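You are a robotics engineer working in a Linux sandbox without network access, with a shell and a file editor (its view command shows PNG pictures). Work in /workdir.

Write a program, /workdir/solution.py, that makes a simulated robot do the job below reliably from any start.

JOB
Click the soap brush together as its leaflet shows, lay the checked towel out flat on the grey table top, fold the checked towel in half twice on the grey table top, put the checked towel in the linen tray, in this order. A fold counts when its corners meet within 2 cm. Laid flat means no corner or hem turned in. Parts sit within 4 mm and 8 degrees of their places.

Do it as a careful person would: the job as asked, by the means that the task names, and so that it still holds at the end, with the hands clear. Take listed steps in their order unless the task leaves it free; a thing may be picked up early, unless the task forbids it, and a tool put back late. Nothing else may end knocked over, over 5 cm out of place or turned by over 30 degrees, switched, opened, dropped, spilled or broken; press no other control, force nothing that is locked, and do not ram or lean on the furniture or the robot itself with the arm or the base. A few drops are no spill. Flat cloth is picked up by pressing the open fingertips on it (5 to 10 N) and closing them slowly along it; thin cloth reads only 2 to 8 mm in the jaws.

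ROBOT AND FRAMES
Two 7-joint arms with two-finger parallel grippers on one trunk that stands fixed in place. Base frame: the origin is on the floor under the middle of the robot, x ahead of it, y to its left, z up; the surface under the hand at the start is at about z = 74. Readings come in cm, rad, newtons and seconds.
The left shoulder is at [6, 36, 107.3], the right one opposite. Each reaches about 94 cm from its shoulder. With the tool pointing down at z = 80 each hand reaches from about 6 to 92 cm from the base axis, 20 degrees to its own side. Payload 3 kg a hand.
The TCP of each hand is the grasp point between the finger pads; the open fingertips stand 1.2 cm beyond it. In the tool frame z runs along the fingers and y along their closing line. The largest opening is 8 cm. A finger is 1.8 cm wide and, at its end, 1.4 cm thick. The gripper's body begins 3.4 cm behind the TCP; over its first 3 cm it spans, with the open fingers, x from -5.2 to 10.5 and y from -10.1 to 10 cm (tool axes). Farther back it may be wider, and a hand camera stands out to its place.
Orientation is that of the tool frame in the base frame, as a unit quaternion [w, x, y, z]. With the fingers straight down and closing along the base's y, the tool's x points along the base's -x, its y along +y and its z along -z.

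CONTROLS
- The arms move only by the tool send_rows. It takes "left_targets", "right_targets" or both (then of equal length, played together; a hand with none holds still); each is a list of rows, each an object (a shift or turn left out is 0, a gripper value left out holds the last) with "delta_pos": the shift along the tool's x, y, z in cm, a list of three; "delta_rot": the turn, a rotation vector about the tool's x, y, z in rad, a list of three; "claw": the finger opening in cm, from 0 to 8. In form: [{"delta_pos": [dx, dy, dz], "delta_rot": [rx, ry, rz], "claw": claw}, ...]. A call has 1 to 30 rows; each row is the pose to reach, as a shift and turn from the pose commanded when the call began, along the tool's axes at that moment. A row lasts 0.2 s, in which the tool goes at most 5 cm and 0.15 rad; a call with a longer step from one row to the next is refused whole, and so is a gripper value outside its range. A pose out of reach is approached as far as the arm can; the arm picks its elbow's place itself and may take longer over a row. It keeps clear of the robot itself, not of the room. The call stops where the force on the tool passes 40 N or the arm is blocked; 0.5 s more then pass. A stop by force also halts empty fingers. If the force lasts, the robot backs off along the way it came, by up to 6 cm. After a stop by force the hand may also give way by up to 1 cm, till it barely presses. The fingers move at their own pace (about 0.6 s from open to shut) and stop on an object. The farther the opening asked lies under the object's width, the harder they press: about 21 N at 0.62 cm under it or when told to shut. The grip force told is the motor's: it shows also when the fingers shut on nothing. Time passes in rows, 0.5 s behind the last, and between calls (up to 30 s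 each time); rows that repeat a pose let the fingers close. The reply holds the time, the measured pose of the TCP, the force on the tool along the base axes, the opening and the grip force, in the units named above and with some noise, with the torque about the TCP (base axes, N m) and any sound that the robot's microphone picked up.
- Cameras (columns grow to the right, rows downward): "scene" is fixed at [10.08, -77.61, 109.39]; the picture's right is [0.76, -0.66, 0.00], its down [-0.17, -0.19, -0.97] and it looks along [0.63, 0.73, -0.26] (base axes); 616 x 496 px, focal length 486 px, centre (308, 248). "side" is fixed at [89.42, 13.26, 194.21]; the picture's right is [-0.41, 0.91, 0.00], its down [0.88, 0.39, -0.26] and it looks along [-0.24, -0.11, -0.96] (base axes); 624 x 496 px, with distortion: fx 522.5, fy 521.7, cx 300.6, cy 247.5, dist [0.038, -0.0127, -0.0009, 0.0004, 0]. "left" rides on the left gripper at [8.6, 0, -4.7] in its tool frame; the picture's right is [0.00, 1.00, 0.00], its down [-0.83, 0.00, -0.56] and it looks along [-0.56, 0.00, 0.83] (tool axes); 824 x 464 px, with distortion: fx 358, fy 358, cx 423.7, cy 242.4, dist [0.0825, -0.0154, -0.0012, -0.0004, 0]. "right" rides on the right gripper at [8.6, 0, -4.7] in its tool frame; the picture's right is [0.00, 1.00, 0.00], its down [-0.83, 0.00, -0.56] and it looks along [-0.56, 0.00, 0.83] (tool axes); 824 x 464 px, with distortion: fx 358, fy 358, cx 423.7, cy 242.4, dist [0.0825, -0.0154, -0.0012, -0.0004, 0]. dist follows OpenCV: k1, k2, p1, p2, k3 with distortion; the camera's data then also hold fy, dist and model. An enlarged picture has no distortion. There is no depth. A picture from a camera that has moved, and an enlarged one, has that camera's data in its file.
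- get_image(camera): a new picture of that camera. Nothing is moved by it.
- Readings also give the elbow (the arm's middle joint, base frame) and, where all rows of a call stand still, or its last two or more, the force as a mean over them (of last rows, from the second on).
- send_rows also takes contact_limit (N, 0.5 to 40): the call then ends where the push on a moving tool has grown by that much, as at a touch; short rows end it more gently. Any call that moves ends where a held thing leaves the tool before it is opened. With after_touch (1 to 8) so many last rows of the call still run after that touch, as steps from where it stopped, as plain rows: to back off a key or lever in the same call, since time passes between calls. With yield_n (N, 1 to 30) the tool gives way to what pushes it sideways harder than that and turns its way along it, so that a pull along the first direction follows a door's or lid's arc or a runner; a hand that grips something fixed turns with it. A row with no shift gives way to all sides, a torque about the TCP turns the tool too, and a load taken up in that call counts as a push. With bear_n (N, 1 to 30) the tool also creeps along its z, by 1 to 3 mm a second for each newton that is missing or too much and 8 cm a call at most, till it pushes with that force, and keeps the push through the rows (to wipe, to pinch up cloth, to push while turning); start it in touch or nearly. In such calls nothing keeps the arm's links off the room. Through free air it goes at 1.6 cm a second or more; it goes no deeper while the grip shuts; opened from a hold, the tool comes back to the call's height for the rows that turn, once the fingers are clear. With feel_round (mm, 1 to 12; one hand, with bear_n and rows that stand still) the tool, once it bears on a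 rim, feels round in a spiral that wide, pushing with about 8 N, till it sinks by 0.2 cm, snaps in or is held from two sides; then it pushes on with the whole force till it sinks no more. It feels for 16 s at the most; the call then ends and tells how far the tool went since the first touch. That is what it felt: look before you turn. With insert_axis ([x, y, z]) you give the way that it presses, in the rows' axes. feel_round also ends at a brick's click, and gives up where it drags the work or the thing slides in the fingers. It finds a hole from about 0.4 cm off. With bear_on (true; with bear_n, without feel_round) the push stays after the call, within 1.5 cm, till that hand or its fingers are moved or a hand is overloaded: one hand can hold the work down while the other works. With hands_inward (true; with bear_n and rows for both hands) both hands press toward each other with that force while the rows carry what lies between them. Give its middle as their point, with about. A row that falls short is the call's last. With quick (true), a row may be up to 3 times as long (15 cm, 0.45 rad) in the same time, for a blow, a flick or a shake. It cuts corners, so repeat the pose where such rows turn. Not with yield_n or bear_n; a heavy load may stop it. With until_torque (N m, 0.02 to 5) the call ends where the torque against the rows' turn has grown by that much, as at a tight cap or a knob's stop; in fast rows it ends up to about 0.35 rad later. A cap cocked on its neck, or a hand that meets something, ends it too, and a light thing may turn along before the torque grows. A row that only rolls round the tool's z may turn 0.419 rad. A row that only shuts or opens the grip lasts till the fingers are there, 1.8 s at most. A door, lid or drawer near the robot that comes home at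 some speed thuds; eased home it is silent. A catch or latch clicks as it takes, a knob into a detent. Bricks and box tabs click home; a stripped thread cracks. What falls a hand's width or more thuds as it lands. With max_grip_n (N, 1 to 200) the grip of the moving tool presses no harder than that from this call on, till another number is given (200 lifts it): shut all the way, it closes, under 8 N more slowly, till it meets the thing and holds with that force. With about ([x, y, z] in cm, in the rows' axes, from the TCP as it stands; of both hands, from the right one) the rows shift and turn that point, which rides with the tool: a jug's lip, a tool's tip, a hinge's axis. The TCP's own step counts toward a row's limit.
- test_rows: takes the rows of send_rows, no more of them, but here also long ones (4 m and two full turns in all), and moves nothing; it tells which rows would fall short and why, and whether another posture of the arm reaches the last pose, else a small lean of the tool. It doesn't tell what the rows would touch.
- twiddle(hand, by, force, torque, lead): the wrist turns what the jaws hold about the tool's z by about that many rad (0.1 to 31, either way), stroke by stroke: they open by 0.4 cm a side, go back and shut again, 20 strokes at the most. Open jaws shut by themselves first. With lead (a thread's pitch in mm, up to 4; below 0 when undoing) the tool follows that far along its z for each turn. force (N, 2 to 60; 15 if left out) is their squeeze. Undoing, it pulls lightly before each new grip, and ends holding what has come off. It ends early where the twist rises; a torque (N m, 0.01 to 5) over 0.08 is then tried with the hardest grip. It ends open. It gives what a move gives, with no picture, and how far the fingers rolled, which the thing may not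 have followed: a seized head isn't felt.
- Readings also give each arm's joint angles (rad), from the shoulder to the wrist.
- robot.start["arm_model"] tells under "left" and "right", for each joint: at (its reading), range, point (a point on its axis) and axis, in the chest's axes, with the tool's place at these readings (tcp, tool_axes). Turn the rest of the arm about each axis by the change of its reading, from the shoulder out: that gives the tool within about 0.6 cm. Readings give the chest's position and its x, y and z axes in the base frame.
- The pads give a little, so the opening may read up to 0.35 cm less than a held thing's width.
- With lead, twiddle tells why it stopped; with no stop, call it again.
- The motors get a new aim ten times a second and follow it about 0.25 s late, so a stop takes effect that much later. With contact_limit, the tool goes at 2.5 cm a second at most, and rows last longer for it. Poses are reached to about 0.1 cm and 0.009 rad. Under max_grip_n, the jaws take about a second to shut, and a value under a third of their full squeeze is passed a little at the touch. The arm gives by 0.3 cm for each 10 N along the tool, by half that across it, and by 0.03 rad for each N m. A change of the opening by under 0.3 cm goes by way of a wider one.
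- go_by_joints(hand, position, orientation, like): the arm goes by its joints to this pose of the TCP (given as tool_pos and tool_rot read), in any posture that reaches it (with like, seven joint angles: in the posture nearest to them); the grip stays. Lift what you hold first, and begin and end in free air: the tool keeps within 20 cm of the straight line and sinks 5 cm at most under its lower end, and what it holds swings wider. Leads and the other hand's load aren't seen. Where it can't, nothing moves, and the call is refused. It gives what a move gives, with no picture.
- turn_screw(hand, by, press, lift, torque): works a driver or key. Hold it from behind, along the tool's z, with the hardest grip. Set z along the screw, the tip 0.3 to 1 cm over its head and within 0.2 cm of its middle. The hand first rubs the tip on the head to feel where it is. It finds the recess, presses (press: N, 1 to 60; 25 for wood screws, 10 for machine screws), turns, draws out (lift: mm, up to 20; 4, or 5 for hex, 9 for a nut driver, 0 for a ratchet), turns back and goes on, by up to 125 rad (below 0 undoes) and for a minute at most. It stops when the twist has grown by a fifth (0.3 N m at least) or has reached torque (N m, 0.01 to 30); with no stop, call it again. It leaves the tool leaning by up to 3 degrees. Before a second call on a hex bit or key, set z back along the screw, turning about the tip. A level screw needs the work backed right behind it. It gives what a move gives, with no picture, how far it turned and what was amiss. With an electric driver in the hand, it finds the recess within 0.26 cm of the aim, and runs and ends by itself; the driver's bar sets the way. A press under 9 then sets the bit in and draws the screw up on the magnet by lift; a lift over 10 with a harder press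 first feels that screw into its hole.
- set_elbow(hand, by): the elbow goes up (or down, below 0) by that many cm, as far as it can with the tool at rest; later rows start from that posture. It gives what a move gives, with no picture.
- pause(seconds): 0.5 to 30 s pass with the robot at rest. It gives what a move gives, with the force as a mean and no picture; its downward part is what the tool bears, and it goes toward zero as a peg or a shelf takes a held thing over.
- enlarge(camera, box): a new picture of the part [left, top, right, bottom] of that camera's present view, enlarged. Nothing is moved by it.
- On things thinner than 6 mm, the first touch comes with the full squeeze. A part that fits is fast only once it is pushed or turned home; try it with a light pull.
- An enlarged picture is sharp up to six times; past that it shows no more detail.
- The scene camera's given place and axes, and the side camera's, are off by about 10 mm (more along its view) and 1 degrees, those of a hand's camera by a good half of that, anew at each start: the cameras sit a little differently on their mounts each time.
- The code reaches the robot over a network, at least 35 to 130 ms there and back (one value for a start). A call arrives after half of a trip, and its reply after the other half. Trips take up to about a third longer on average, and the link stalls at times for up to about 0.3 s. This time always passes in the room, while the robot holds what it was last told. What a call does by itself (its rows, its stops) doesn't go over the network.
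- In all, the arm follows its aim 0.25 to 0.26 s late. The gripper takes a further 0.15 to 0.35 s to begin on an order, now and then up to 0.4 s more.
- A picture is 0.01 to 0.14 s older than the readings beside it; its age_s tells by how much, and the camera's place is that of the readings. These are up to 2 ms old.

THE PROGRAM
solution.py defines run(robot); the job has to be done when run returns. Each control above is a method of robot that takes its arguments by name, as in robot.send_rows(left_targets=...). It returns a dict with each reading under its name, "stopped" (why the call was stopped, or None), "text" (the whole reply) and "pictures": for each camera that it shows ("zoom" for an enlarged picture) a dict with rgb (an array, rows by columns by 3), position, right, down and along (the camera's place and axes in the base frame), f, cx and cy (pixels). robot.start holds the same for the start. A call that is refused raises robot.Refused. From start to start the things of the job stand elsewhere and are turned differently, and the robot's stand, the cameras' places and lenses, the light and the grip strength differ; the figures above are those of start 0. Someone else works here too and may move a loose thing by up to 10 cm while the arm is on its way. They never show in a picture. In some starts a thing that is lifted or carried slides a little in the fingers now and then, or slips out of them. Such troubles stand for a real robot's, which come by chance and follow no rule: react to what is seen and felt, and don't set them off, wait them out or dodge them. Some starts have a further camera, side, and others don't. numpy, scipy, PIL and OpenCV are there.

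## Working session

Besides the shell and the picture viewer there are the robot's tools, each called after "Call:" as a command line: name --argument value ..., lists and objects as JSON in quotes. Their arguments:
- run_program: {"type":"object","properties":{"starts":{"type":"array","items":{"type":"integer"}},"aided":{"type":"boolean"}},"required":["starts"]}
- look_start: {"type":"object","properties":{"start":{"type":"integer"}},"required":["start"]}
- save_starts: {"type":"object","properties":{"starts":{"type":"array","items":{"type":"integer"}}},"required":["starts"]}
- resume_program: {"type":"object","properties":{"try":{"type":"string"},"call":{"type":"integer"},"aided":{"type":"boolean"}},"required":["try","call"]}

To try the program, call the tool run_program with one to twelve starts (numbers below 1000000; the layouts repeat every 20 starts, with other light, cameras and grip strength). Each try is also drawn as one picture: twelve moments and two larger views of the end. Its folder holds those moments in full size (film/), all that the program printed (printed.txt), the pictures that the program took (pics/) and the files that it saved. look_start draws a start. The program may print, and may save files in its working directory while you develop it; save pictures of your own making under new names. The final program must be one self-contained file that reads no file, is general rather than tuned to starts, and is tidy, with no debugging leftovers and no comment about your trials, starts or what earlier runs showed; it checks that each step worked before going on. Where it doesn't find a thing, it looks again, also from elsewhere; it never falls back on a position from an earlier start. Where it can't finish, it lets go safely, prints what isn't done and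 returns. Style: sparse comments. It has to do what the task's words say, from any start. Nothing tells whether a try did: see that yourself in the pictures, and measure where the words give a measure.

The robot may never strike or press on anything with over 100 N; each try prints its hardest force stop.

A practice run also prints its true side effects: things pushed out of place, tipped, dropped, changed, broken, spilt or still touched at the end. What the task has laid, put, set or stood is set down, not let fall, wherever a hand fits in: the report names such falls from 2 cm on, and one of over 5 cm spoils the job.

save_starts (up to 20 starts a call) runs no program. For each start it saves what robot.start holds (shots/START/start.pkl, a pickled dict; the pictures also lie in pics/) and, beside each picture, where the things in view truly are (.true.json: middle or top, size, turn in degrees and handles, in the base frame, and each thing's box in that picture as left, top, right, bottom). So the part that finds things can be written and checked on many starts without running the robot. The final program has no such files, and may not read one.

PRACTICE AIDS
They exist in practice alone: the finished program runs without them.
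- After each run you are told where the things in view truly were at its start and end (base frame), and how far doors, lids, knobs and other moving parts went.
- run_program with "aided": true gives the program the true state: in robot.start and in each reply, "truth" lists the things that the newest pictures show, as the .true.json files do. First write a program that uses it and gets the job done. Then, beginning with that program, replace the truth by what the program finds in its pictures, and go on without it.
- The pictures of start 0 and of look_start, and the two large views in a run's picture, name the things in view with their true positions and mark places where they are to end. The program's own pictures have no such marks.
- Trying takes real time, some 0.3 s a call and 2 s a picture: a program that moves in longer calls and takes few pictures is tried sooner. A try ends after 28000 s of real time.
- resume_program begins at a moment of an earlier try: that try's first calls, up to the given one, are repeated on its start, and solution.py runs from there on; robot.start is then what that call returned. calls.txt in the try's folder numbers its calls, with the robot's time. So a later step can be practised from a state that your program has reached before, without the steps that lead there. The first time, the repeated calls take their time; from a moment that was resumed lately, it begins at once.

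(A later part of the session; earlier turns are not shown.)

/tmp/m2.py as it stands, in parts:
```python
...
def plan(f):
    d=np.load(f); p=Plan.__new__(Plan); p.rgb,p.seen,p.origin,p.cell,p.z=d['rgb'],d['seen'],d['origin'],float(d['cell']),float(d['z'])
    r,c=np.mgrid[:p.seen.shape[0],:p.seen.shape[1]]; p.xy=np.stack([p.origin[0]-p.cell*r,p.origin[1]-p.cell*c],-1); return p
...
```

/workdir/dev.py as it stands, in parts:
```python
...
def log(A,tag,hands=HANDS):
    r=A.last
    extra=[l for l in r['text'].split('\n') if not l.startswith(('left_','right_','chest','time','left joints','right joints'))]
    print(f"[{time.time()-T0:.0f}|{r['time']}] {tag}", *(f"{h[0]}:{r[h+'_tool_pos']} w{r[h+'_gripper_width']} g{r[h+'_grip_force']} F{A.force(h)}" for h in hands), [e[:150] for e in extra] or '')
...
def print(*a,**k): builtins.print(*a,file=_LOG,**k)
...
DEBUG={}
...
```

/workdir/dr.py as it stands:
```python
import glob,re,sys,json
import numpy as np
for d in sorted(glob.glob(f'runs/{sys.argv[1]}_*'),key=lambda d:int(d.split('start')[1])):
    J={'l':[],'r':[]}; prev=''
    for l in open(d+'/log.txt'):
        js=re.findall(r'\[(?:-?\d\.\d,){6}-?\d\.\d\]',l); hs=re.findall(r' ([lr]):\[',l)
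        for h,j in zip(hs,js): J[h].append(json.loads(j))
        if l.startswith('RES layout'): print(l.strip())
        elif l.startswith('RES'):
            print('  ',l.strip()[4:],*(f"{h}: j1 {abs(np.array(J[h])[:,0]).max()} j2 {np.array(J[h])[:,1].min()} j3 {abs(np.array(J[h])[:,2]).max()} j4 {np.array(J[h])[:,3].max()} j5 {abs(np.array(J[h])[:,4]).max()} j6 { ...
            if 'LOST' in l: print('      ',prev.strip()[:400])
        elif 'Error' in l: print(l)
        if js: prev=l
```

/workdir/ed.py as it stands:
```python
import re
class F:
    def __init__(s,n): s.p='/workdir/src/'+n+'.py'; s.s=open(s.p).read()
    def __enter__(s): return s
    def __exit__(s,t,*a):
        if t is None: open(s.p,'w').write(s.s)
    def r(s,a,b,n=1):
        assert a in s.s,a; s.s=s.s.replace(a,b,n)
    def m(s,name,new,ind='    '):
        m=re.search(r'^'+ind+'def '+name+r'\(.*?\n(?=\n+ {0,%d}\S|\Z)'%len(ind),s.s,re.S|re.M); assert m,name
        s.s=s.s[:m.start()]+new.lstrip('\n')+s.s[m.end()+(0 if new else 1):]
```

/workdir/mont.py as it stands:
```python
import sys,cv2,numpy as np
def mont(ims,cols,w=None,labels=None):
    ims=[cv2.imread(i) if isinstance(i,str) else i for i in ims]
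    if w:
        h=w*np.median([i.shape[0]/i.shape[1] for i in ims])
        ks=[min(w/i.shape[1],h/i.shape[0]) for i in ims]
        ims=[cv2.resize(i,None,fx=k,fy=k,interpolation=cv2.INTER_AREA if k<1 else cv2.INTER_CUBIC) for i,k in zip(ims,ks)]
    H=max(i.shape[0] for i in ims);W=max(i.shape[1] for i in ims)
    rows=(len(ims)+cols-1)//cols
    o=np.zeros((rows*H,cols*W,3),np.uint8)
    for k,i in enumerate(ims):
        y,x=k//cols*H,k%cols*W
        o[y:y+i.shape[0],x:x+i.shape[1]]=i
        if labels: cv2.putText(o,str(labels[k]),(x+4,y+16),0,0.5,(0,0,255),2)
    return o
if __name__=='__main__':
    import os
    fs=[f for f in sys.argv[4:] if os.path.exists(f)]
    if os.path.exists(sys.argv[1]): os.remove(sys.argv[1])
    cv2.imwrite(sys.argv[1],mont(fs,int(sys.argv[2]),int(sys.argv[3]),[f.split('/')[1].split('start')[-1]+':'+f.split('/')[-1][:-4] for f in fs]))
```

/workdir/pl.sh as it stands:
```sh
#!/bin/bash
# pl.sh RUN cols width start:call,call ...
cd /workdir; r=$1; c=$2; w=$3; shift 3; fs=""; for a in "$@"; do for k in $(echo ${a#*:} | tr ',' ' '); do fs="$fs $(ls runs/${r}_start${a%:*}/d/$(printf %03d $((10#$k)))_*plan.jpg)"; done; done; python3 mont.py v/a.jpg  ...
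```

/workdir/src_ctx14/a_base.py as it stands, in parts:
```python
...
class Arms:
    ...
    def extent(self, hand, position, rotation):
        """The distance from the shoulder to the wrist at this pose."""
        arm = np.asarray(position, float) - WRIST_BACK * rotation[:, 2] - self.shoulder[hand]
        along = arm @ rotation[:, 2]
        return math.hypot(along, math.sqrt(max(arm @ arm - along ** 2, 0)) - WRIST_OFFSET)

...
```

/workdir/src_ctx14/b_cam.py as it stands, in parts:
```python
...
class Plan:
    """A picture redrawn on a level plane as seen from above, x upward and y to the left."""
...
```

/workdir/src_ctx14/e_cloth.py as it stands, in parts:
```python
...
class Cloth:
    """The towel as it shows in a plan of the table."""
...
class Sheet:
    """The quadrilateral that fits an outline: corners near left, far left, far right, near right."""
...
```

Call:
run_program --starts '[6,26,46,66,86,106,126,146,166,186,206,226]' --aided true

```text
start 6: the program ran to its end; ended at 81 s after 29 calls; force stops 0; side effects: none; picture: runs/171_start6/film.png
truly, at the start (base frame, cm): brush dish middle [84.9, 29.7, 75.0], turned -11.0 degrees; bristle head middle [71.8, 30.5, 76.1], turned 73.0 degrees; brush seal middle [79.2, 40.6, 74.9], turned -115.0 degrees; soap chamber middle [58.2, 37.7, 76.2], turned -156.0 degrees; push top middle [58.7, 20.5, 74.9], turned 173.0 degrees; checked towel middle [70.1, -0.8, 75.8], its own corners [[67.8, 10.9, 74.1], [75.4, 3.3, 74.2], [78.1, 2.9, 74.1], [57.5, -7.1, 74.1]], 23% lying open; grey table top top [82.7, 0.2, 74.0], turned -90.0 degrees; linen tray top [83.0, -31.9, 74.6], turned -93.0 degrees; ring rest middle [79.2, 40.6, 74.3], turned -115.0 degrees; linen tray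 middle [83.0, -31.9, 75.4], turned -93.0 degrees
truly, at the end (base frame, cm): brush dish middle [84.9, 29.7, 75.0], turned -11.0 degrees; bristle head middle [71.8, 30.5, 76.1], turned 73.0 degrees; brush seal middle [79.2, 40.6, 74.9], turned -115.0 degrees; soap chamber middle [58.2, 37.7, 76.2], turned -156.0 degrees; push top middle [58.7, 20.5, 74.9], turned 173.0 degrees; checked towel middle [70.1, -0.9, 75.8], its own corners [[67.8, 10.9, 74.1], [75.4, 3.3, 74.2], [78.1, 2.9, 74.1], [57.1, -8.7, 74.1]], 24% lying open; grey table top top [82.7, 0.2, 74.0], turned -90.0 degrees; linen tray top [83.0, -31.9, 74.6], turned -93.0 degrees; linen tray middle [83.0, -31.9, 75.4], turned -93.0 degrees; ring rest middle [79.2, 40.6, 74.3], turned -115.0 degrees

start 26: the program ran to its end; ended at 84 s after 29 calls; force stops 0; side effects: none; picture: runs/171_start26/film.png
truly, at the start (base frame, cm): brush dish middle [84.9, 29.7, 75.0], turned -11.0 degrees; bristle head middle [71.8, 30.5, 76.1], turned 73.0 degrees; brush seal middle [79.2, 40.6, 74.9], turned -115.0 degrees; soap chamber middle [58.2, 37.7, 76.2], turned -156.0 degrees; push top middle [58.7, 20.5, 74.9], turned 173.0 degrees; checked towel middle [70.1, -0.8, 75.8], its own corners [[67.8, 10.9, 74.1], [75.4, 3.3, 74.2], [78.1, 2.9, 74.1], [57.5, -7.1, 74.1]], 23% lying open; grey table top top [82.7, 0.2, 74.0], turned -90.0 degrees; linen tray top [83.0, -31.9, 74.6], turned -93.0 degrees; ring rest middle [79.2, 40.6, 74.3], turned -115.0 degrees; linen tray middle [83.0, -31.9, 75.4], turned -93.0 degrees
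truly, at the end (base frame, cm): brush dish middle [84.9, 29.7, 75.0], turned -11.0 degrees; bristle head middle [71.8, 30.5, 76.1], turned 73.0 degrees; brush seal middle [79.2, 40.6, 74.9], turned -115.0 degrees; soap chamber middle [58.2, 37.7, 76.2], turned -156.0 degrees; push top middle [58.7, 20.5, 74.9], turned 173.0 degrees; checked towel middle [70.1, -0.9, 75.8], its own corners [[67.8, 10.9, 74.1], [75.4, 3.3, 74.2], [78.1, 2.9, 74.1], [57.2, -8.5, 74.1]], 24% lying open; grey table top top [82.7, 0.2, 74.0], turned -90.0 degrees; linen tray top [83.0, -31.9, 74.6], turned -93.0 degrees; linen tray middle [83.0, -31.9, 75.4], turned -93.0 degrees; ring rest middle [79.2, 40.6, 74.3], turned -115.0 degrees

start 46: the program ran to its end; ended at 74 s after 27 calls; force stops 0; side effects: none; picture: runs/171_start46/film.png
truly, at the start (base frame, cm): brush dish middle [84.9, 29.7, 75.0], turned -11.0 degrees; bristle head middle [71.8, 30.4, 76.1], turned 73.0 degrees; brush seal middle [79.2, 40.6, 74.9], turned -115.0 degrees; soap chamber middle [58.2, 37.7, 76.2], turned -156.0 degrees; push top middle [58.7, 20.5, 74.9], turned 173.0 degrees; checked towel middle [70.1, -0.9, 75.8], its own corners [[67.8, 10.9, 74.1], [75.4, 3.2, 74.2], [78.1, 2.9, 74.1], [57.5, -7.1, 74.1]], 23% lying open; grey table top top [82.7, 0.2, 74.0], turned -90.0 degrees; linen tray top [83.0, -31.9, 74.6], turned -93.0 degrees
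truly, at the end (base frame, cm): brush dish middle [84.9, 29.7, 75.0], turned -11.0 degrees; bristle head middle [71.8, 30.4, 76.1], turned 73.0 degrees; brush seal middle [79.2, 40.6, 74.9], turned -115.0 degrees; soap chamber middle [58.2, 37.7, 76.2], turned -156.0 degrees; push top middle [58.7, 20.5, 74.9], turned 173.0 degrees; checked towel middle [70.1, -0.9, 75.8], its own corners [[67.8, 10.9, 74.1], [75.4, 3.2, 74.2], [78.1, 2.9, 74.1], [57.5, -7.1, 74.1]], 23% lying open; grey table top top [82.7, 0.2, 74.0], turned -90.0 degrees; linen tray top [83.0, -31.9, 74.6], turned -93.0 degrees

start 66: the program ran to its end; ended at 73 s after 27 calls; force stops 0; side effects: none; picture: runs/171_start66/film.png
truly, at the start (base frame, cm): brush dish middle [84.9, 29.7, 75.0], turned -11.0 degrees; bristle head middle [71.8, 30.4, 76.1], turned 73.0 degrees; brush seal middle [79.2, 40.6, 74.9], turned -115.0 degrees; soap chamber middle [58.2, 37.7, 76.2], turned -156.0 degrees; push top middle [58.7, 20.5, 74.9], turned 173.0 degrees; checked towel middle [70.1, -0.9, 75.8], its own corners [[67.8, 10.9, 74.1], [75.4, 3.2, 74.2], [78.1, 2.9, 74.1], [57.5, -7.1, 74.1]], 23% lying open; grey table top top [82.7, 0.2, 74.0], turned -90.0 degrees; linen tray top [83.0, -31.9, 74.6], turned -93.0 degrees; linen tray middle [83.0, -31.9, 75.4], turned -93.0 degrees; ring rest middle [79.2, 40.6, 74.3], turned -115.0 degrees
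truly, at the end (base frame, cm): brush dish middle [84.9, 29.7, 75.0], turned -11.0 degrees; bristle head middle [71.8, 30.4, 76.1], turned 73.0 degrees; brush seal middle [79.2, 40.6, 74.9], turned -115.0 degrees; soap chamber middle [58.2, 37.7, 76.2], turned -156.0 degrees; push top middle [58.7, 20.5, 74.9], turned 173.0 degrees; checked towel middle [70.1, -0.9, 75.8], its own corners [[67.8, 10.9, 74.1], [75.4, 3.2, 74.2], [78.1, 2.9, 74.1], [57.5, -7.1, 74.1]], 23% lying open; grey table top top [82.7, 0.2, 74.0], turned -90.0 degrees; linen tray top [83.0, -31.9, 74.6], turned -93.0 degrees

start 86: the program ran to its end; ended at 104 s after 51 calls; force stops 0; side effects: none; picture: runs/171_start86/film.png
truly, at the start (base frame, cm): brush dish middle [84.9, 29.7, 75.0], turned -11.0 degrees; bristle head middle [71.8, 30.5, 76.1], turned 73.0 degrees; brush seal middle [79.2, 40.6, 74.9], turned -115.0 degrees; soap chamber middle [58.2, 37.7, 76.2], turned -156.0 degrees; push top middle [58.7, 20.5, 74.9], turned 173.0 degrees; checked towel middle [70.1, -0.8, 75.8], its own corners [[67.8, 10.9, 74.1], [75.4, 3.3, 74.2], [78.1, 2.9, 74.1], [57.5, -7.1, 74.1]], 23% lying open; grey table top top [82.7, 0.2, 74.0], turned -90.0 degrees; linen tray top [83.0, -31.9, 74.6], turned -93.0 degrees
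truly, at the end (base frame, cm): brush dish middle [84.9, 29.7, 75.0], turned -11.0 degrees; bristle head middle [71.8, 30.5, 76.1], turned 73.0 degrees; brush seal middle [79.2, 40.6, 74.9], turned -115.0 degrees; soap chamber middle [58.2, 37.7, 76.2], turned -156.0 degrees; push top middle [63.0, 15.7, 74.9], turned 180.0 degrees; checked towel middle [70.7, -2.1, 75.6], its own corners [[68.0, 10.7, 74.1], [75.4, 3.3, 74.2], [77.5, 2.2, 74.1], [58.8, -12.0, 74.1]], 25% lying open; grey table top top [82.7, 0.2, 74.0], turned -90.0 degrees; linen tray top [83.0, -31.9, 74.6], turned -93.0 degrees; linen tray middle [83.0, -31.9, 75.4], turned -93.0 degrees; ring rest middle [79.2, 40.6, 74.3], turned -115.0 degrees; soap brush leaflet middle [102.5, 24.2, 87.3], turned -89.0 degrees

start 106: the program ran to its end; ended at 86 s after 29 calls; force stops 0; side effects: none; picture: runs/171_start106/film.png
truly, at the start (base frame, cm): brush dish middle [84.9, 29.7, 75.0], turned -11.0 degrees; bristle head middle [71.8, 30.4, 76.1], turned 73.0 degrees; brush seal middle [79.2, 40.6, 74.9], turned -115.0 degrees; soap chamber middle [58.2, 37.7, 76.2], turned -156.0 degrees; push top middle [58.7, 20.5, 74.9], turned 173.0 degrees; checked towel middle [70.1, -0.9, 75.8], its own corners [[67.8, 10.9, 74.1], [75.4, 3.2, 74.2], [78.1, 2.9, 74.1], [57.5, -7.1, 74.1]], 23% lying open; grey table top top [82.7, 0.2, 74.0], turned -90.0 degrees; linen tray top [83.0, -31.9, 74.6], turned -93.0 degrees; linen tray middle [83.0, -31.9, 75.4], turned -93.0 degrees; ring rest middle [79.2, 40.6, 74.3], turned -115.0 degrees
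truly, at the end (base frame, cm): brush dish middle [84.9, 29.7, 75.0], turned -11.0 degrees; bristle head middle [71.8, 30.4, 76.1], turned 73.0 degrees; brush seal middle [79.2, 40.6, 74.9], turned -115.0 degrees; soap chamber middle [58.2, 37.7, 76.2], turned -156.0 degrees; push top middle [58.7, 20.5, 74.9], turned 173.0 degrees; checked towel middle [70.4, -1.8, 75.6], its own corners [[67.8, 10.8, 74.1], [75.4, 3.3, 74.2], [77.2, 2.0, 74.1], [58.0, -10.7, 74.1]], 24% lying open; grey table top top [82.7, 0.2, 74.0], turned -90.0 degrees; linen tray top [83.0, -31.9, 74.6], turned -93.0 degrees; linen tray middle [83.0, -31.9, 75.4], turned -93.0 degrees; ring rest middle [79.2, 40.6, 74.3], turned -115.0 degrees; soap brush leaflet middle [102.5, 24.2, 87.3], turned -89.0 degrees

start 126: the program ran to its end; ended at 82 s after 28 calls; force stops 0; side effects: none; picture: runs/171_start126/film.png
truly, at the start (base frame, cm): brush dish middle [84.9, 29.7, 75.0], turned -11.0 degrees; bristle head middle [71.8, 30.4, 76.1], turned 73.0 degrees; brush seal middle [79.2, 40.6, 74.9], turned -115.0 degrees; soap chamber middle [58.2, 37.7, 76.2], turned -156.0 degrees; push top middle [58.7, 20.5, 74.9], turned 173.0 degrees; checked towel middle [70.1, -0.9, 75.8], its own corners [[67.8, 10.9, 74.1], [75.4, 3.2, 74.2], [78.1, 2.9, 74.1], [57.5, -7.1, 74.1]], 23% lying open; grey table top top [82.7, 0.2, 74.0], turned -90.0 degrees; linen tray top [83.0, -31.9, 74.6], turned -93.0 degrees; linen tray middle [83.0, -31.9, 75.4], turned -93.0 degrees; ring rest middle [79.2, 40.6, 74.3], turned -115.0 degrees
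truly, at the end (base frame, cm): brush dish middle [84.9, 29.7, 75.0], turned -11.0 degrees; bristle head middle [71.8, 30.4, 76.1], turned 73.0 degrees; brush seal middle [79.2, 40.6, 74.9], turned -115.0 degrees; soap chamber middle [58.2, 37.7, 76.2], turned -156.0 degrees; push top middle [58.7, 20.5, 74.9], turned 173.0 degrees; checked towel middle [69.9, 1.1, 75.4], its own corners [[69.8, 14.0, 74.1], [75.3, 4.4, 74.2], [77.6, 4.0, 74.1], [57.7, -8.6, 74.1]], 26% lying open; grey table top top [82.7, 0.2, 74.0], turned -90.0 degrees; linen tray top [83.0, -31.9, 74.6], turned -93.0 degrees; linen tray middle [83.0, -31.9, 75.4], turned -93.0 degrees; ring rest middle [79.2, 40.6, 74.3], turned -115.0 degrees; soap brush leaflet middle [102.5, 24.2, 87.3], turned -89.0 degrees

start 146: the program ran to its end; ended at 106 s after 51 calls; force stops 0; side effects: none; picture: runs/171_start146/film.png
truly, at the start (base frame, cm): brush dish middle [84.9, 29.7, 75.0], turned -11.0 degrees; bristle head middle [71.8, 30.4, 76.1], turned 73.0 degrees; brush seal middle [79.2, 40.6, 74.9], turned -115.0 degrees; soap chamber middle [58.2, 37.7, 76.2], turned -156.0 degrees; push top middle [58.7, 20.5, 74.9], turned 173.0 degrees; checked towel middle [70.1, -0.9, 75.8], its own corners [[67.8, 10.9, 74.1], [75.4, 3.2, 74.2], [78.1, 2.9, 74.1], [57.5, -7.1, 74.1]], 23% lying open; grey table top top [82.7, 0.2, 74.0], turned -90.0 degrees; linen tray top [83.0, -31.9, 74.6], turned -93.0 degrees; ring rest middle [79.2, 40.6, 74.3], turned -115.0 degrees; linen tray middle [83.0, -31.9, 75.4], turned -93.0 degrees
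truly, at the end (base frame, cm): brush dish middle [84.9, 29.7, 75.0], turned -11.0 degrees; bristle head middle [71.8, 30.4, 76.1], turned 73.0 degrees; brush seal middle [79.2, 40.6, 74.9], turned -115.0 degrees; soap chamber middle [58.2, 37.7, 76.2], turned -156.0 degrees; push top middle [58.7, 20.5, 74.9], turned 173.0 degrees; checked towel middle [69.8, 1.0, 75.4], its own corners [[69.8, 14.0, 74.1], [75.4, 4.4, 74.2], [76.9, 3.9, 74.1], [57.7, -9.0, 74.1]], 27% lying open; grey table top top [82.7, 0.2, 74.0], turned -90.0 degrees; linen tray top [83.0, -31.9, 74.6], turned -93.0 degrees; linen tray middle [83.0, -31.9, 75.4], turned -93.0 degrees; ring rest middle [79.2, 40.6, 74.3], turned -115.0 degrees; soap brush leaflet middle [102.5, 24.2, 87.3], turned -89.0 degrees

start 166: the program ran to its end; ended at 98 s after 50 calls; force stops 0; side effects: none; picture: runs/171_start166/film.png
truly, at the start (base frame, cm): brush dish middle [84.9, 29.7, 75.0], turned -11.0 degrees; bristle head middle [71.8, 30.5, 76.1], turned 73.0 degrees; brush seal middle [79.2, 40.6, 74.9], turned -115.0 degrees; soap chamber middle [58.2, 37.7, 76.2], turned -156.0 degrees; push top middle [58.7, 20.5, 74.9], turned 173.0 degrees; checked towel middle [70.1, -0.8, 75.8], its own corners [[67.8, 10.9, 74.1], [75.4, 3.3, 74.2], [78.1, 2.9, 74.1], [57.5, -7.1, 74.1]], 23% lying open; grey table top top [82.7, 0.2, 74.0], turned -90.0 degrees; linen tray top [83.0, -31.9, 74.6], turned -93.0 degrees; linen tray middle [83.0, -31.9, 75.4], turned -93.0 degrees
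truly, at the end (base frame, cm): brush dish middle [84.9, 29.7, 75.0], turned -11.0 degrees; bristle head middle [71.8, 30.5, 76.1], turned 73.0 degrees; brush seal middle [79.2, 40.6, 74.9], turned -115.0 degrees; soap chamber middle [58.2, 37.7, 76.2], turned -156.0 degrees; push top middle [58.7, 20.5, 74.9], turned 173.0 degrees; checked towel middle [70.2, 1.6, 75.4], its own corners [[68.0, 15.5, 74.1], [75.5, 7.1, 74.2], [80.5, 1.5, 74.1], [57.6, -9.9, 74.3]], 28% lying open; grey table top top [82.7, 0.2, 74.0], turned -90.0 degrees; linen tray top [83.0, -31.9, 74.6], turned -93.0 degrees; linen tray middle [83.0, -31.9, 75.4], turned -93.0 degrees; ring rest middle [79.2, 40.6, 74.3], turned -115.0 degrees; soap brush leaflet middle [102.5, 24.2, 87.3], turned -89.0 degrees

start 186: the program ran to its end; ended at 104 s after 51 calls; force stops 0; side effects: none; picture: runs/171_start186/film.png
truly, at the start (base frame, cm): brush dish middle [84.9, 29.7, 75.0], turned -11.0 degrees; bristle head middle [71.8, 30.5, 76.1], turned 73.0 degrees; brush seal middle [79.2, 40.6, 74.9], turned -115.0 degrees; soap chamber middle [58.2, 37.7, 76.2], turned -156.0 degrees; push top middle [58.7, 20.5, 74.9], turned 173.0 degrees; checked towel middle [70.1, -0.8, 75.8], its own corners [[67.8, 10.9, 74.1], [75.4, 3.3, 74.2], [78.1, 2.9, 74.1], [57.5, -7.1, 74.1]], 23% lying open; grey table top top [82.7, 0.2, 74.0], turned -90.0 degrees; linen tray top [83.0, -31.9, 74.6], turned -93.0 degrees
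truly, at the end (base frame, cm): brush dish middle [84.9, 29.7, 75.0], turned -11.0 degrees; bristle head middle [72.0, 32.8, 76.1], turned 73.0 degrees; brush seal middle [79.2, 40.6, 74.9], turned -115.0 degrees; soap chamber middle [58.2, 37.7, 76.2], turned -156.0 degrees; push top middle [58.7, 20.5, 74.9], turned 173.0 degrees; checked towel middle [70.1, -0.9, 75.7], its own corners [[67.8, 11.0, 74.1], [75.4, 3.3, 74.2], [78.1, 2.7, 74.1], [57.4, -7.5, 74.1]], 24% lying open; grey table top top [82.7, 0.2, 74.0], turned -90.0 degrees; linen tray top [83.0, -31.9, 74.6], turned -93.0 degrees; ring rest middle [79.2, 40.6, 74.3], turned -115.0 degrees; soap brush leaflet middle [102.5, 24.2, 87.3], turned -89.0 degrees; linen tray middle [83.0, -31.9, 75.4], turned -93.0 degrees

start 206: the program ran to its end; ended at 96 s after 50 calls; force stops 0; side effects: none; picture: runs/171_start206/film.png
truly, at the start (base frame, cm): brush dish middle [84.9, 29.7, 75.0], turned -11.0 degrees; bristle head middle [71.8, 30.5, 76.1], turned 73.0 degrees; brush seal middle [79.2, 40.6, 74.9], turned -115.0 degrees; soap chamber middle [58.2, 37.7, 76.2], turned -156.0 degrees; push top middle [58.7, 20.5, 74.9], turned 173.0 degrees; checked towel middle [70.1, -0.8, 75.8], its own corners [[67.8, 10.9, 74.1], [75.4, 3.3, 74.2], [78.1, 2.9, 74.1], [57.5, -7.1, 74.1]], 23% lying open; grey table top top [82.7, 0.2, 74.0], turned -90.0 degrees; linen tray top [83.0, -31.9, 74.6], turned -93.0 degrees; linen tray middle [83.0, -31.9, 75.4], turned -93.0 degrees; ring rest middle [79.2, 40.6, 74.3], turned -115.0 degrees
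truly, at the end (base frame, cm): brush dish middle [84.9, 29.7, 75.0], turned -11.0 degrees; bristle head middle [71.8, 30.5, 76.1], turned 73.0 degrees; brush seal middle [79.2, 40.6, 74.9], turned -115.0 degrees; soap chamber middle [58.2, 37.7, 76.2], turned -156.0 degrees; push top middle [58.7, 20.5, 74.9], turned 173.0 degrees; checked towel middle [70.4, 2.1, 75.5], its own corners [[69.0, 15.9, 74.1], [76.1, 7.2, 74.1], [78.4, 5.7, 74.1], [57.8, -12.5, 74.3]], 28% lying open; grey table top top [82.7, 0.2, 74.0], turned -90.0 degrees; linen tray top [83.0, -31.9, 74.6], turned -93.0 degrees; linen tray middle [83.0, -31.9, 75.4], turned -93.0 degrees; ring rest middle [79.2, 40.6, 74.3], turned -115.0 degrees; soap brush leaflet middle [102.5, 24.2, 87.3], turned -89.0 degrees

start 226: the program ran to its end; ended at 104 s after 51 calls; force stops 0; side effects: none; picture: runs/171_start226/film.png
truly, at the start (base frame, cm): brush dish middle [84.9, 29.7, 75.0], turned -11.0 degrees; bristle head middle [71.8, 30.5, 76.1], turned 73.0 degrees; brush seal middle [79.2, 40.6, 74.9], turned -115.0 degrees; soap chamber middle [58.2, 37.7, 76.2], turned -156.0 degrees; push top middle [58.7, 20.5, 74.9], turned 173.0 degrees; checked towel middle [70.1, -0.8, 75.8], its own corners [[67.8, 10.9, 74.1], [75.4, 3.3, 74.2], [78.1, 2.9, 74.1], [57.5, -7.1, 74.1]], 23% lying open; grey table top top [82.7, 0.2, 74.0], turned -90.0 degrees; linen tray top [83.0, -31.9, 74.6], turned -93.0 degrees; linen tray middle [83.0, -31.9, 75.4], turned -93.0 degrees; ring rest middle [79.2, 40.6, 74.3], turned -115.0 degrees
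truly, at the end (base frame, cm): brush dish middle [84.9, 29.7, 75.0], turned -11.0 degrees; bristle head middle [71.8, 30.5, 76.1], turned 73.0 degrees; brush seal middle [79.2, 40.6, 74.9], turned -115.0 degrees; soap chamber middle [58.2, 37.7, 76.2], turned -156.0 degrees; push top middle [58.7, 20.5, 74.9], turned 173.0 degrees; checked towel middle [70.1, -2.5, 75.7], its own corners [[67.8, 10.9, 74.1], [75.4, 3.3, 74.2], [78.8, -0.1, 74.1], [57.1, -8.4, 74.1]], 26% lying open; grey table top top [82.7, 0.2, 74.0], turned -90.0 degrees; linen tray top [83.0, -31.9, 74.6], turned -93.0 degrees; ring rest middle [79.2, 40.6, 74.3], turned -115.0 degrees; soap brush leaflet middle [102.5, 24.2, 87.3], turned -89.0 degrees; linen tray middle [83.0, -31.9, 75.4], turned -93.0 degrees
```

```bash
cd /workdir; python3 dr.py 171
```

```text
RES layout 10 32 [51. -4.]
   turn ok l: j1 0.7 j2 -0.6 j3 0.3 j4 2.9 j5 2.3 j6 1.2 r: j1 0.9 j2 -0.7 j3 0.6 j4 2.9 j5 2.4 j6 1.8
   fold ok l: j1 2.7 j2 -1.0 j3 2.3 j4 3.0 j5 1.7 j6 1.2 r: j1 1.0 j2 -0.8 j3 0.5 j4 3.0 j5 1.0 j6 1.9
RES layout 12 32 [51. -1.]
   turn ok l: j1 0.7 j2 -0.6 j3 0.3 j4 2.9 j5 2.4 j6 1.3 r: j1 0.9 j2 -0.7 j3 0.6 j4 2.9 j5 2.4 j6 1.9
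   fold ok l: j1 2.7 j2 -1.0 j3 2.3 j4 3.0 j5 1.7 j6 1.2 r: j1 1.0 j2 -0.8 j3 0.5 j4 3.0 j5 1.0 j6 1.9
RES layout 5 37 [56. -4.]
   turn ok l: j1 0.8 j2 -0.4 j3 0.3 j4 2.8 j5 2.4 j6 1.2 r: j1 0.8 j2 -0.6 j3 0.6 j4 2.9 j5 2.7 j6 1.8
   fold LOST stopped in row 5 (left hand): the arm was blocked (arm near the robot's body); the command l: j1 2.0 j2 -0.9 j3 1.5 j4 3.0 j5 1.6 j6 1.2 r: j1 1.0 j2 -0.7 j3 0.6 j4 3.0 j5 0.5 j6 1.9
       27 [38|73.9] fold_across<<lambda> l:[28.9,3.9,92.9] w0.0 g0 F[-1,-1,0] r:[28.9,-9.7,93.0] w7.97 g0 F[0,0,0] stops so far: 1 stopped in row 5 (left hand): the arm was blocked (arm near the robot's body); the commanded pose is now the m [2.0,-0.5,-1.5,3.0,-0.8,-0.1,-1.9] [0.9,-0.4,-0.0,3.0,0.5,0.4,-1.2]
RES layout 14 37 [56. -3.]
   turn ok l: j1 0.8 j2 -0.5 j3 0.3 j4 2.8 j5 2.5 j6 1.2 r: j1 0.8 j2 -0.5 j3 0.5 j4 2.9 j5 2.7 j6 1.8
   fold LOST stopped in row 5 (left hand): the arm was blocked (arm near the robot's body); the command l: j1 1.9 j2 -0.9 j3 1.4 j4 3.0 j5 1.7 j6 1.2 r: j1 1.0 j2 -0.7 j3 0.5 j4 3.0 j5 0.5 j6 1.9
       27 [41|73.1] fold_across<<lambda> l:[28.8,4.2,94.4] w0.0 g10 F[0,0,0] r:[28.9,-10.0,94.7] w7.99 g0 F[0,-1,0] stops so far: 1 stopped in row 5 (left hand): the arm was blocked (arm near the robot's body); the commanded pose is now the m [1.9,-0.6,-1.4,3.0,-0.8,-0.0,-1.9] [0.8,-0.5,0.0,3.0,0.5,0.5,-1.1]
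RES layout 0 42 [61.  9.]
   turn ok l: j1 0.7 j2 -0.4 j3 0.7 j4 2.8 j5 2.8 j6 1.2 r: j1 1.5 j2 -0.3 j3 0.9 j4 2.6 j5 2.4 j6 1.7
   fold ok l: j1 2.7 j2 -1.2 j3 2.2 j4 2.9 j5 2.1 j6 1.2 r: j1 1.3 j2 -0.4 j3 1.0 j4 2.7 j5 0.7 j6 1.8
RES layout 3 42 [61. 11.]
   turn LOST the hand fell short of its aim l: j1 1.4 j2 -0.1 j3 1.2 j4 2.8 j5 2.8 j6 1.2 r: j1 0.7 j2 0.1 j3 0.2 j4 2.6 j5 2.2 j6 1.6
       11 [17|32.0] turnover l:[40.6,32.6,83.6] w0.02 g10 F[1,-1,0] r:[40.5,-11.6,84.3] w1.25 g0 F[-1,0,-1] left hand out of reach, approached as far as the arm can: row 4 (row 4: the arm would meet the robot's body; s [-1.4,0.2,1.2,2.8,-1.5,0.1,-0.3] [0.6,0.1,0.1,2.6,-2.0,0.4,1.0]
   fold ok l: j1 2.7 j2 -1.1 j3 2.3 j4 2.9 j5 2.2 j6 1.2 r: j1 0.8 j2 -0.4 j3 0.4 j4 2.7 j5 0.6 j6 1.8
RES layout 18 42 [ 61. -11.]
   turn LOST the hand fell short of its aim l: j1 0.7 j2 -0.0 j3 0.2 j4 2.6 j5 2.2 j6 1.2 r: j1 1.4 j2 0.1 j3 1.1 j4 2.8 j5 2.8 j6 1.8
       11 [17|31.6] turnover l:[40.6,11.3,84.2] w0.0 g0 F[-1,-1,-1] r:[40.5,-33.1,83.6] w0.01 g0 F[0,-1,0] right hand out of reach, approached as far as the arm can: row 4 (row 4: the arm would meet the robot's body;  [0.6,0.1,0.1,2.6,-2.0,0.4,1.0] [-1.3,0.1,1.1,2.8,-1.5,0.1,-0.3]
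   fold ok l: j1 2.7 j2 -1.2 j3 2.2 j4 2.8 j5 1.3 j6 1.2 r: j1 0.9 j2 -0.5 j3 0.7 j4 2.8 j5 0.9 j6 1.9
RES layout 13 42 [61. -4.]
   turn ok l: j1 0.9 j2 -0.3 j3 0.5 j4 2.7 j5 2.5 j6 1.2 r: j1 1.3 j2 -0.5 j3 1.0 j4 2.8 j5 2.8 j6 1.8
   fold ok l: j1 2.7 j2 -1.2 j3 2.2 j4 2.8 j5 1.5 j6 1.2 r: j1 1.1 j2 -0.6 j3 0.9 j4 2.8 j5 0.8 j6 1.8
RES layout 2 47 [66. -1.]
   turn ok l: j1 0.7 j2 -0.2 j3 0.4 j4 2.6 j5 2.6 j6 1.2 r: j1 0.9 j2 -0.2 j3 0.6 j4 2.6 j5 2.7 j6 1.6
   fold ok l: j1 2.7 j2 -1.3 j3 2.2 j4 2.7 j5 1.7 j6 1.2 r: j1 1.0 j2 -0.3 j3 0.7 j4 2.7 j5 0.8 j6 1.8
RES layout 11 47 [66. 14.]
   turn ok l: j1 1.7 j2 0.1 j3 2.0 j4 2.7 j5 2.8 j6 1.5 r: j1 1.4 j2 0.0 j3 0.7 j4 2.4 j5 2.3 j6 1.5
   fold ok l: j1 2.6 j2 -1.2 j3 2.2 j4 2.8 j5 2.3 j6 1.3 r: j1 1.0 j2 -0.1 j3 0.4 j4 2.4 j5 0.5 j6 1.7
RES layout 1 47 [65. -4.]
   turn ok l: j1 0.7 j2 -0.2 j3 0.3 j4 2.6 j5 2.5 j6 1.2 r: j1 0.9 j2 -0.3 j3 0.6 j4 2.7 j5 2.8 j6 1.7
   fold ok l: j1 2.8 j2 -1.2 j3 2.3 j4 2.7 j5 1.6 j6 1.2 r: j1 0.9 j2 -0.4 j3 0.7 j4 2.7 j5 0.8 j6 1.9
RES layout 6 52 [71.  6.]
   turn ok l: j1 1.4 j2 0.2 j3 1.8 j4 2.5 j5 2.8 j6 1.4 r: j1 1.1 j2 0.0 j3 0.5 j4 2.4 j5 2.5 j6 1.5
   fold ok l: j1 2.7 j2 -1.3 j3 2.2 j4 2.7 j5 2.0 j6 1.3 r: j1 0.8 j2 -0.1 j3 0.2 j4 2.4 j5 0.4 j6 1.6
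```

```bash
cd /workdir && python3 - <<'EOF'
from ed import F
with F('a_base') as f:
    f.r("""        axis *= 1 if self.extent(hand, position, rotation) > ARM_LENGTH / 2 else -1
""","""        if self.extent(hand, position, rotation) < ARM_LENGTH / 2:
            axis, spare = -axis, 2.3 * spare
""")
with F('g_towel') as f:
    f.r("(32, 37, 42), (18, 25, 40))","(32, 37, 42, 47), (18, 25, 28, 35))")
with F('e_cloth') as f:
    f.r("((22.0, 24.9), (15.5, 18.0), 0.24 * LONG * SHORT, 1.2))","((22.5, 24.6), (15.8, 17.55), 0.24 * LONG * SHORT, 0.92))")
EOF
grep -h -B1 -A1 "release<lay" runs/164_start12[234]/log.txt | cut -c1-130; grep -h STAGE runs/164_start122/log.txt | cut -c1-120; ./pl.sh 164 3 520 $(grep -h STAGE runs/164_start122/log.txt | sed 's/.*@\([0-9]*\).*/122:\1/' | sed -n '2p;4p;5p')
```

```text
212 [648|361.6] lay<unravel l:[77.7,21.0,77.2] w0.2 g20 F[-1,-1,0] r:[77.7,-23.1,77.2] w0.21 g20 F[0,0,-1]
213 [650|362.8] release<lay l:[77.6,21.1,77.1] w0.97 g0 F[1,0,0] r:[77.8,-23.2,77.2] w0.97 g0 F[-1,0,1]
214 [653|364.3] lay<unravel l:[81.0,22.3,77.3] w0.97 g0 F[1,0,0] r:[81.1,-24.4,77.5] w0.97 g0 F[0,0,0]
--
305 [1035|578.1] lay<unravel l:[77.8,21.1,77.2] w0.19 g17 F[0,1,0] r:[77.6,-23.1,77.2] w0.2 g20 F[1,-1,0]
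306 [1038|579.4] release<lay l:[77.8,21.1,77.2] w1.03 g0 F[0,0,0] r:[77.7,-23.1,77.2] w0.96 g0 F[0,0,0]
307 [1040|580.8] lay<unravel l:[81.1,22.3,77.5] w1.03 g0 F[0,0,-1] r:[81.0,-24.3,77.5] w0.96 g0 F[0,0,0]
--
176 [458|300.2] lay<unravel l:[72.5,34.2,77.4] w0.21 g17 F[0,0,0] r:[73.0,-12.0,77.3] w0.19 g17 F[1,1,1]
177 [461|301.4] release<lay l:[72.5,34.1,77.4] w0.96 g0 F[-1,1,0] r:[73.0,-12.0,77.3] w1.01 g0 F[1,0,0]
178 [463|302.8] lay<unravel l:[75.8,35.5,77.7] w0.96 g0 F[-1,0,-1] r:[74.9,-12.7,77.4] w1.01 g0 F[0,-1,0]
--
365 [1316|746.4] lay<unravel l:[72.5,33.2,77.4] w0.2 g16 F[-1,1,0] r:[73.2,-11.3,77.3] w0.19 g17 F[0,0,0]
366 [1317|747.6] release<lay l:[72.4,33.1,77.4] w0.99 g0 F[0,0,1] r:[73.2,-11.2,77.3] w0.99 g0 F[0,0,0]
367 [1319|749.0] lay<unravel l:[76.0,34.4,77.6] w0.99 g0 F[0,0,0] r:[76.8,-12.4,77.4] w0.99 g0 F[0,0,0]
--
169 [382|260.5] lay<unravel l:[77.8,24.9,77.1] w0.17 g20 F[-1,0,0] r:[77.8,-20.1,79.7] w0.18 g20 F[0,0,0]
170 [385|261.9] release<lay l:[77.8,24.9,77.1] w0.96 g0 F[0,1,0] r:[77.8,-20.1,79.7] w0.99 g0 F[-1,0,0]
171 [387|263.3] lay<unravel l:[81.2,26.0,77.4] w0.96 g0 F[0,0,0] r:[81.2,-21.4,79.9] w0.99 g0 F[0,1,1]
STAGE -1 @121  open 0.24
STAGE -1 @218 mid[-2.  0.] L[47.3 46.9] W[30.1 30.1] r0.6 b0.5 a0.913 open 0.9 dg 2.6/3.6
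STAGE -1 @237 mid[-6.  0.] L[47.1 47. ] W[27.7 27.6] r0.7 b0.3 a0.837 open 0.89 dg 2.7/3.6
STAGE -1 @314 mid[3. 6.] L[47.4 47. ] W[30.2 29.6] r0.9 b0.6 a0.910 open 0.88 dg 2.5/5.3
STAGE -1 @333 mid[-5.  5.] L[47.7 47.3] W[28.5 28.3] r0.6 b0.3 a0.866 open 0.88 dg 2.4/5.2
STAGE -1 @347 mid[-6.  5.] L[47.7 47.2] W[27.5 28.3] r0.7 b0.4 a0.856 open 0.88 dg 2.4/4.6
```

View /workdir/v/a.jpg

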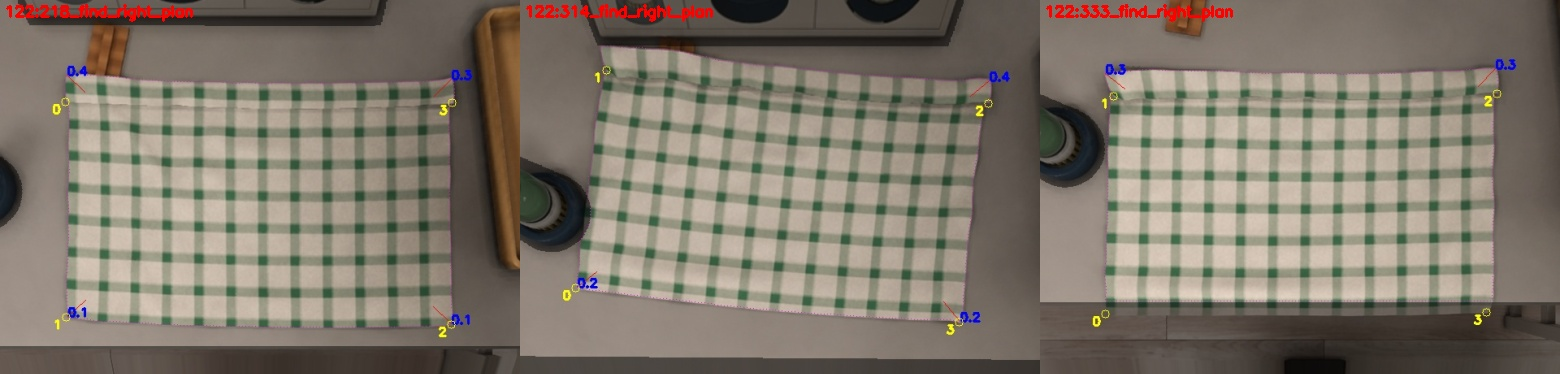

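```bash
cd /workdir && python3 - <<'EOF'
from ed import F
with F('e_cloth') as f:
    f.r('''    def corners(self):
        """The outline's points;''','''    def face_up(self, sheet):
        """Whether the flat towel shows its front, told by how the checks are offset from its middle."""
        local = (self.plan.xy[self.stripes] - sheet.middle) @ np.column_stack([sheet.ahead, sheet.left])
        local = local[np.abs(local).max(1) < 3.5 * CHECK]
        DEBUG['face'] = np.sin(2 * math.pi * local / CHECK).mean(0)
        return np.sin(2 * math.pi * local / CHECK).sum(0).prod() > 0

    def corners(self):
        """The outline's points;''')
    f.r("LONG, SHORT = 47.0, 33.0","LONG, SHORT, CHECK = 47.0, 33.0, 3.9")
EOF
cat > facet.py <<'EOF'
exec(open('dev.py').read())
out=[]
for lg in sorted(glob.glob('runs/1[0-9][0-9]_*/log.txt')):
    for l in open(lg):
        m=re.match(r'STAGE \S+ @(\d+) .* a([01]\.\d+)',l)
        if m and float(m[2])>0.93:
            f=glob.glob(lg[:-7]+f'd/{m[1]}_*plan.npz')
            if not f: continue
            z=np.load(f[0]); P=Plan.__new__(Plan); P.rgb,P.seen,P.origin,P.cell=z['rgb'],z['seen'],z['origin'],float(z['cell'])
            r,c=np.mgrid[:P.seen.shape[0],:P.seen.shape[1]]; P.xy=np.stack([P.origin[0]-P.cell*r,P.origin[1]-P.cell*c],-1)
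            t=[t for t in json.load(open(f[0][:-9]+'.json'))['truth'] if t['name']=='checked towel']
            C=np.array(t[0]['own_corners']); a,b=C[1]-C[0],C[3]-C[0]; cl=Cloth(P); up=cl.face_up(Sheet(cl.outline))
            out.append((up==(a[0]*b[1]-a[1]*b[0]>0),np.abs(DEBUG['face']).min().round(2),lg[5:-8],m[1],m[2],bool(up)))
print(len(out),sum(o[0] for o in out),sum(o[-1] for o in out)); print(*sorted(out)[:8],sep='\n')
EOF
python3 facet.py; for r in 151 158 164; do python3 seq.py $r | grep -o "turn[^;]*;[^;]*;[^;]*;[^;]*" | cut -c1-140; done | head -20
```

```text
237 216 67
(np.False_, np.float64(0.0), '151_start107', '426', '0.951', False)
(np.False_, np.float64(0.01), '102_start98', '334', '0.957', False)
(np.False_, np.float64(0.01), '102_start98', '344', '0.950', False)
(np.False_, np.float64(0.02), '102_start84', '669', '0.950', False)
(np.False_, np.float64(0.02), '102_start95', '702', '0.953', False)
(np.False_, np.float64(0.02), '102_start96', '846', '0.936', True)
(np.False_, np.float64(0.02), '151_start105', '377', '1.003', False)
(np.False_, np.float64(0.02), '151_start109', '319', '0.943', True)
```

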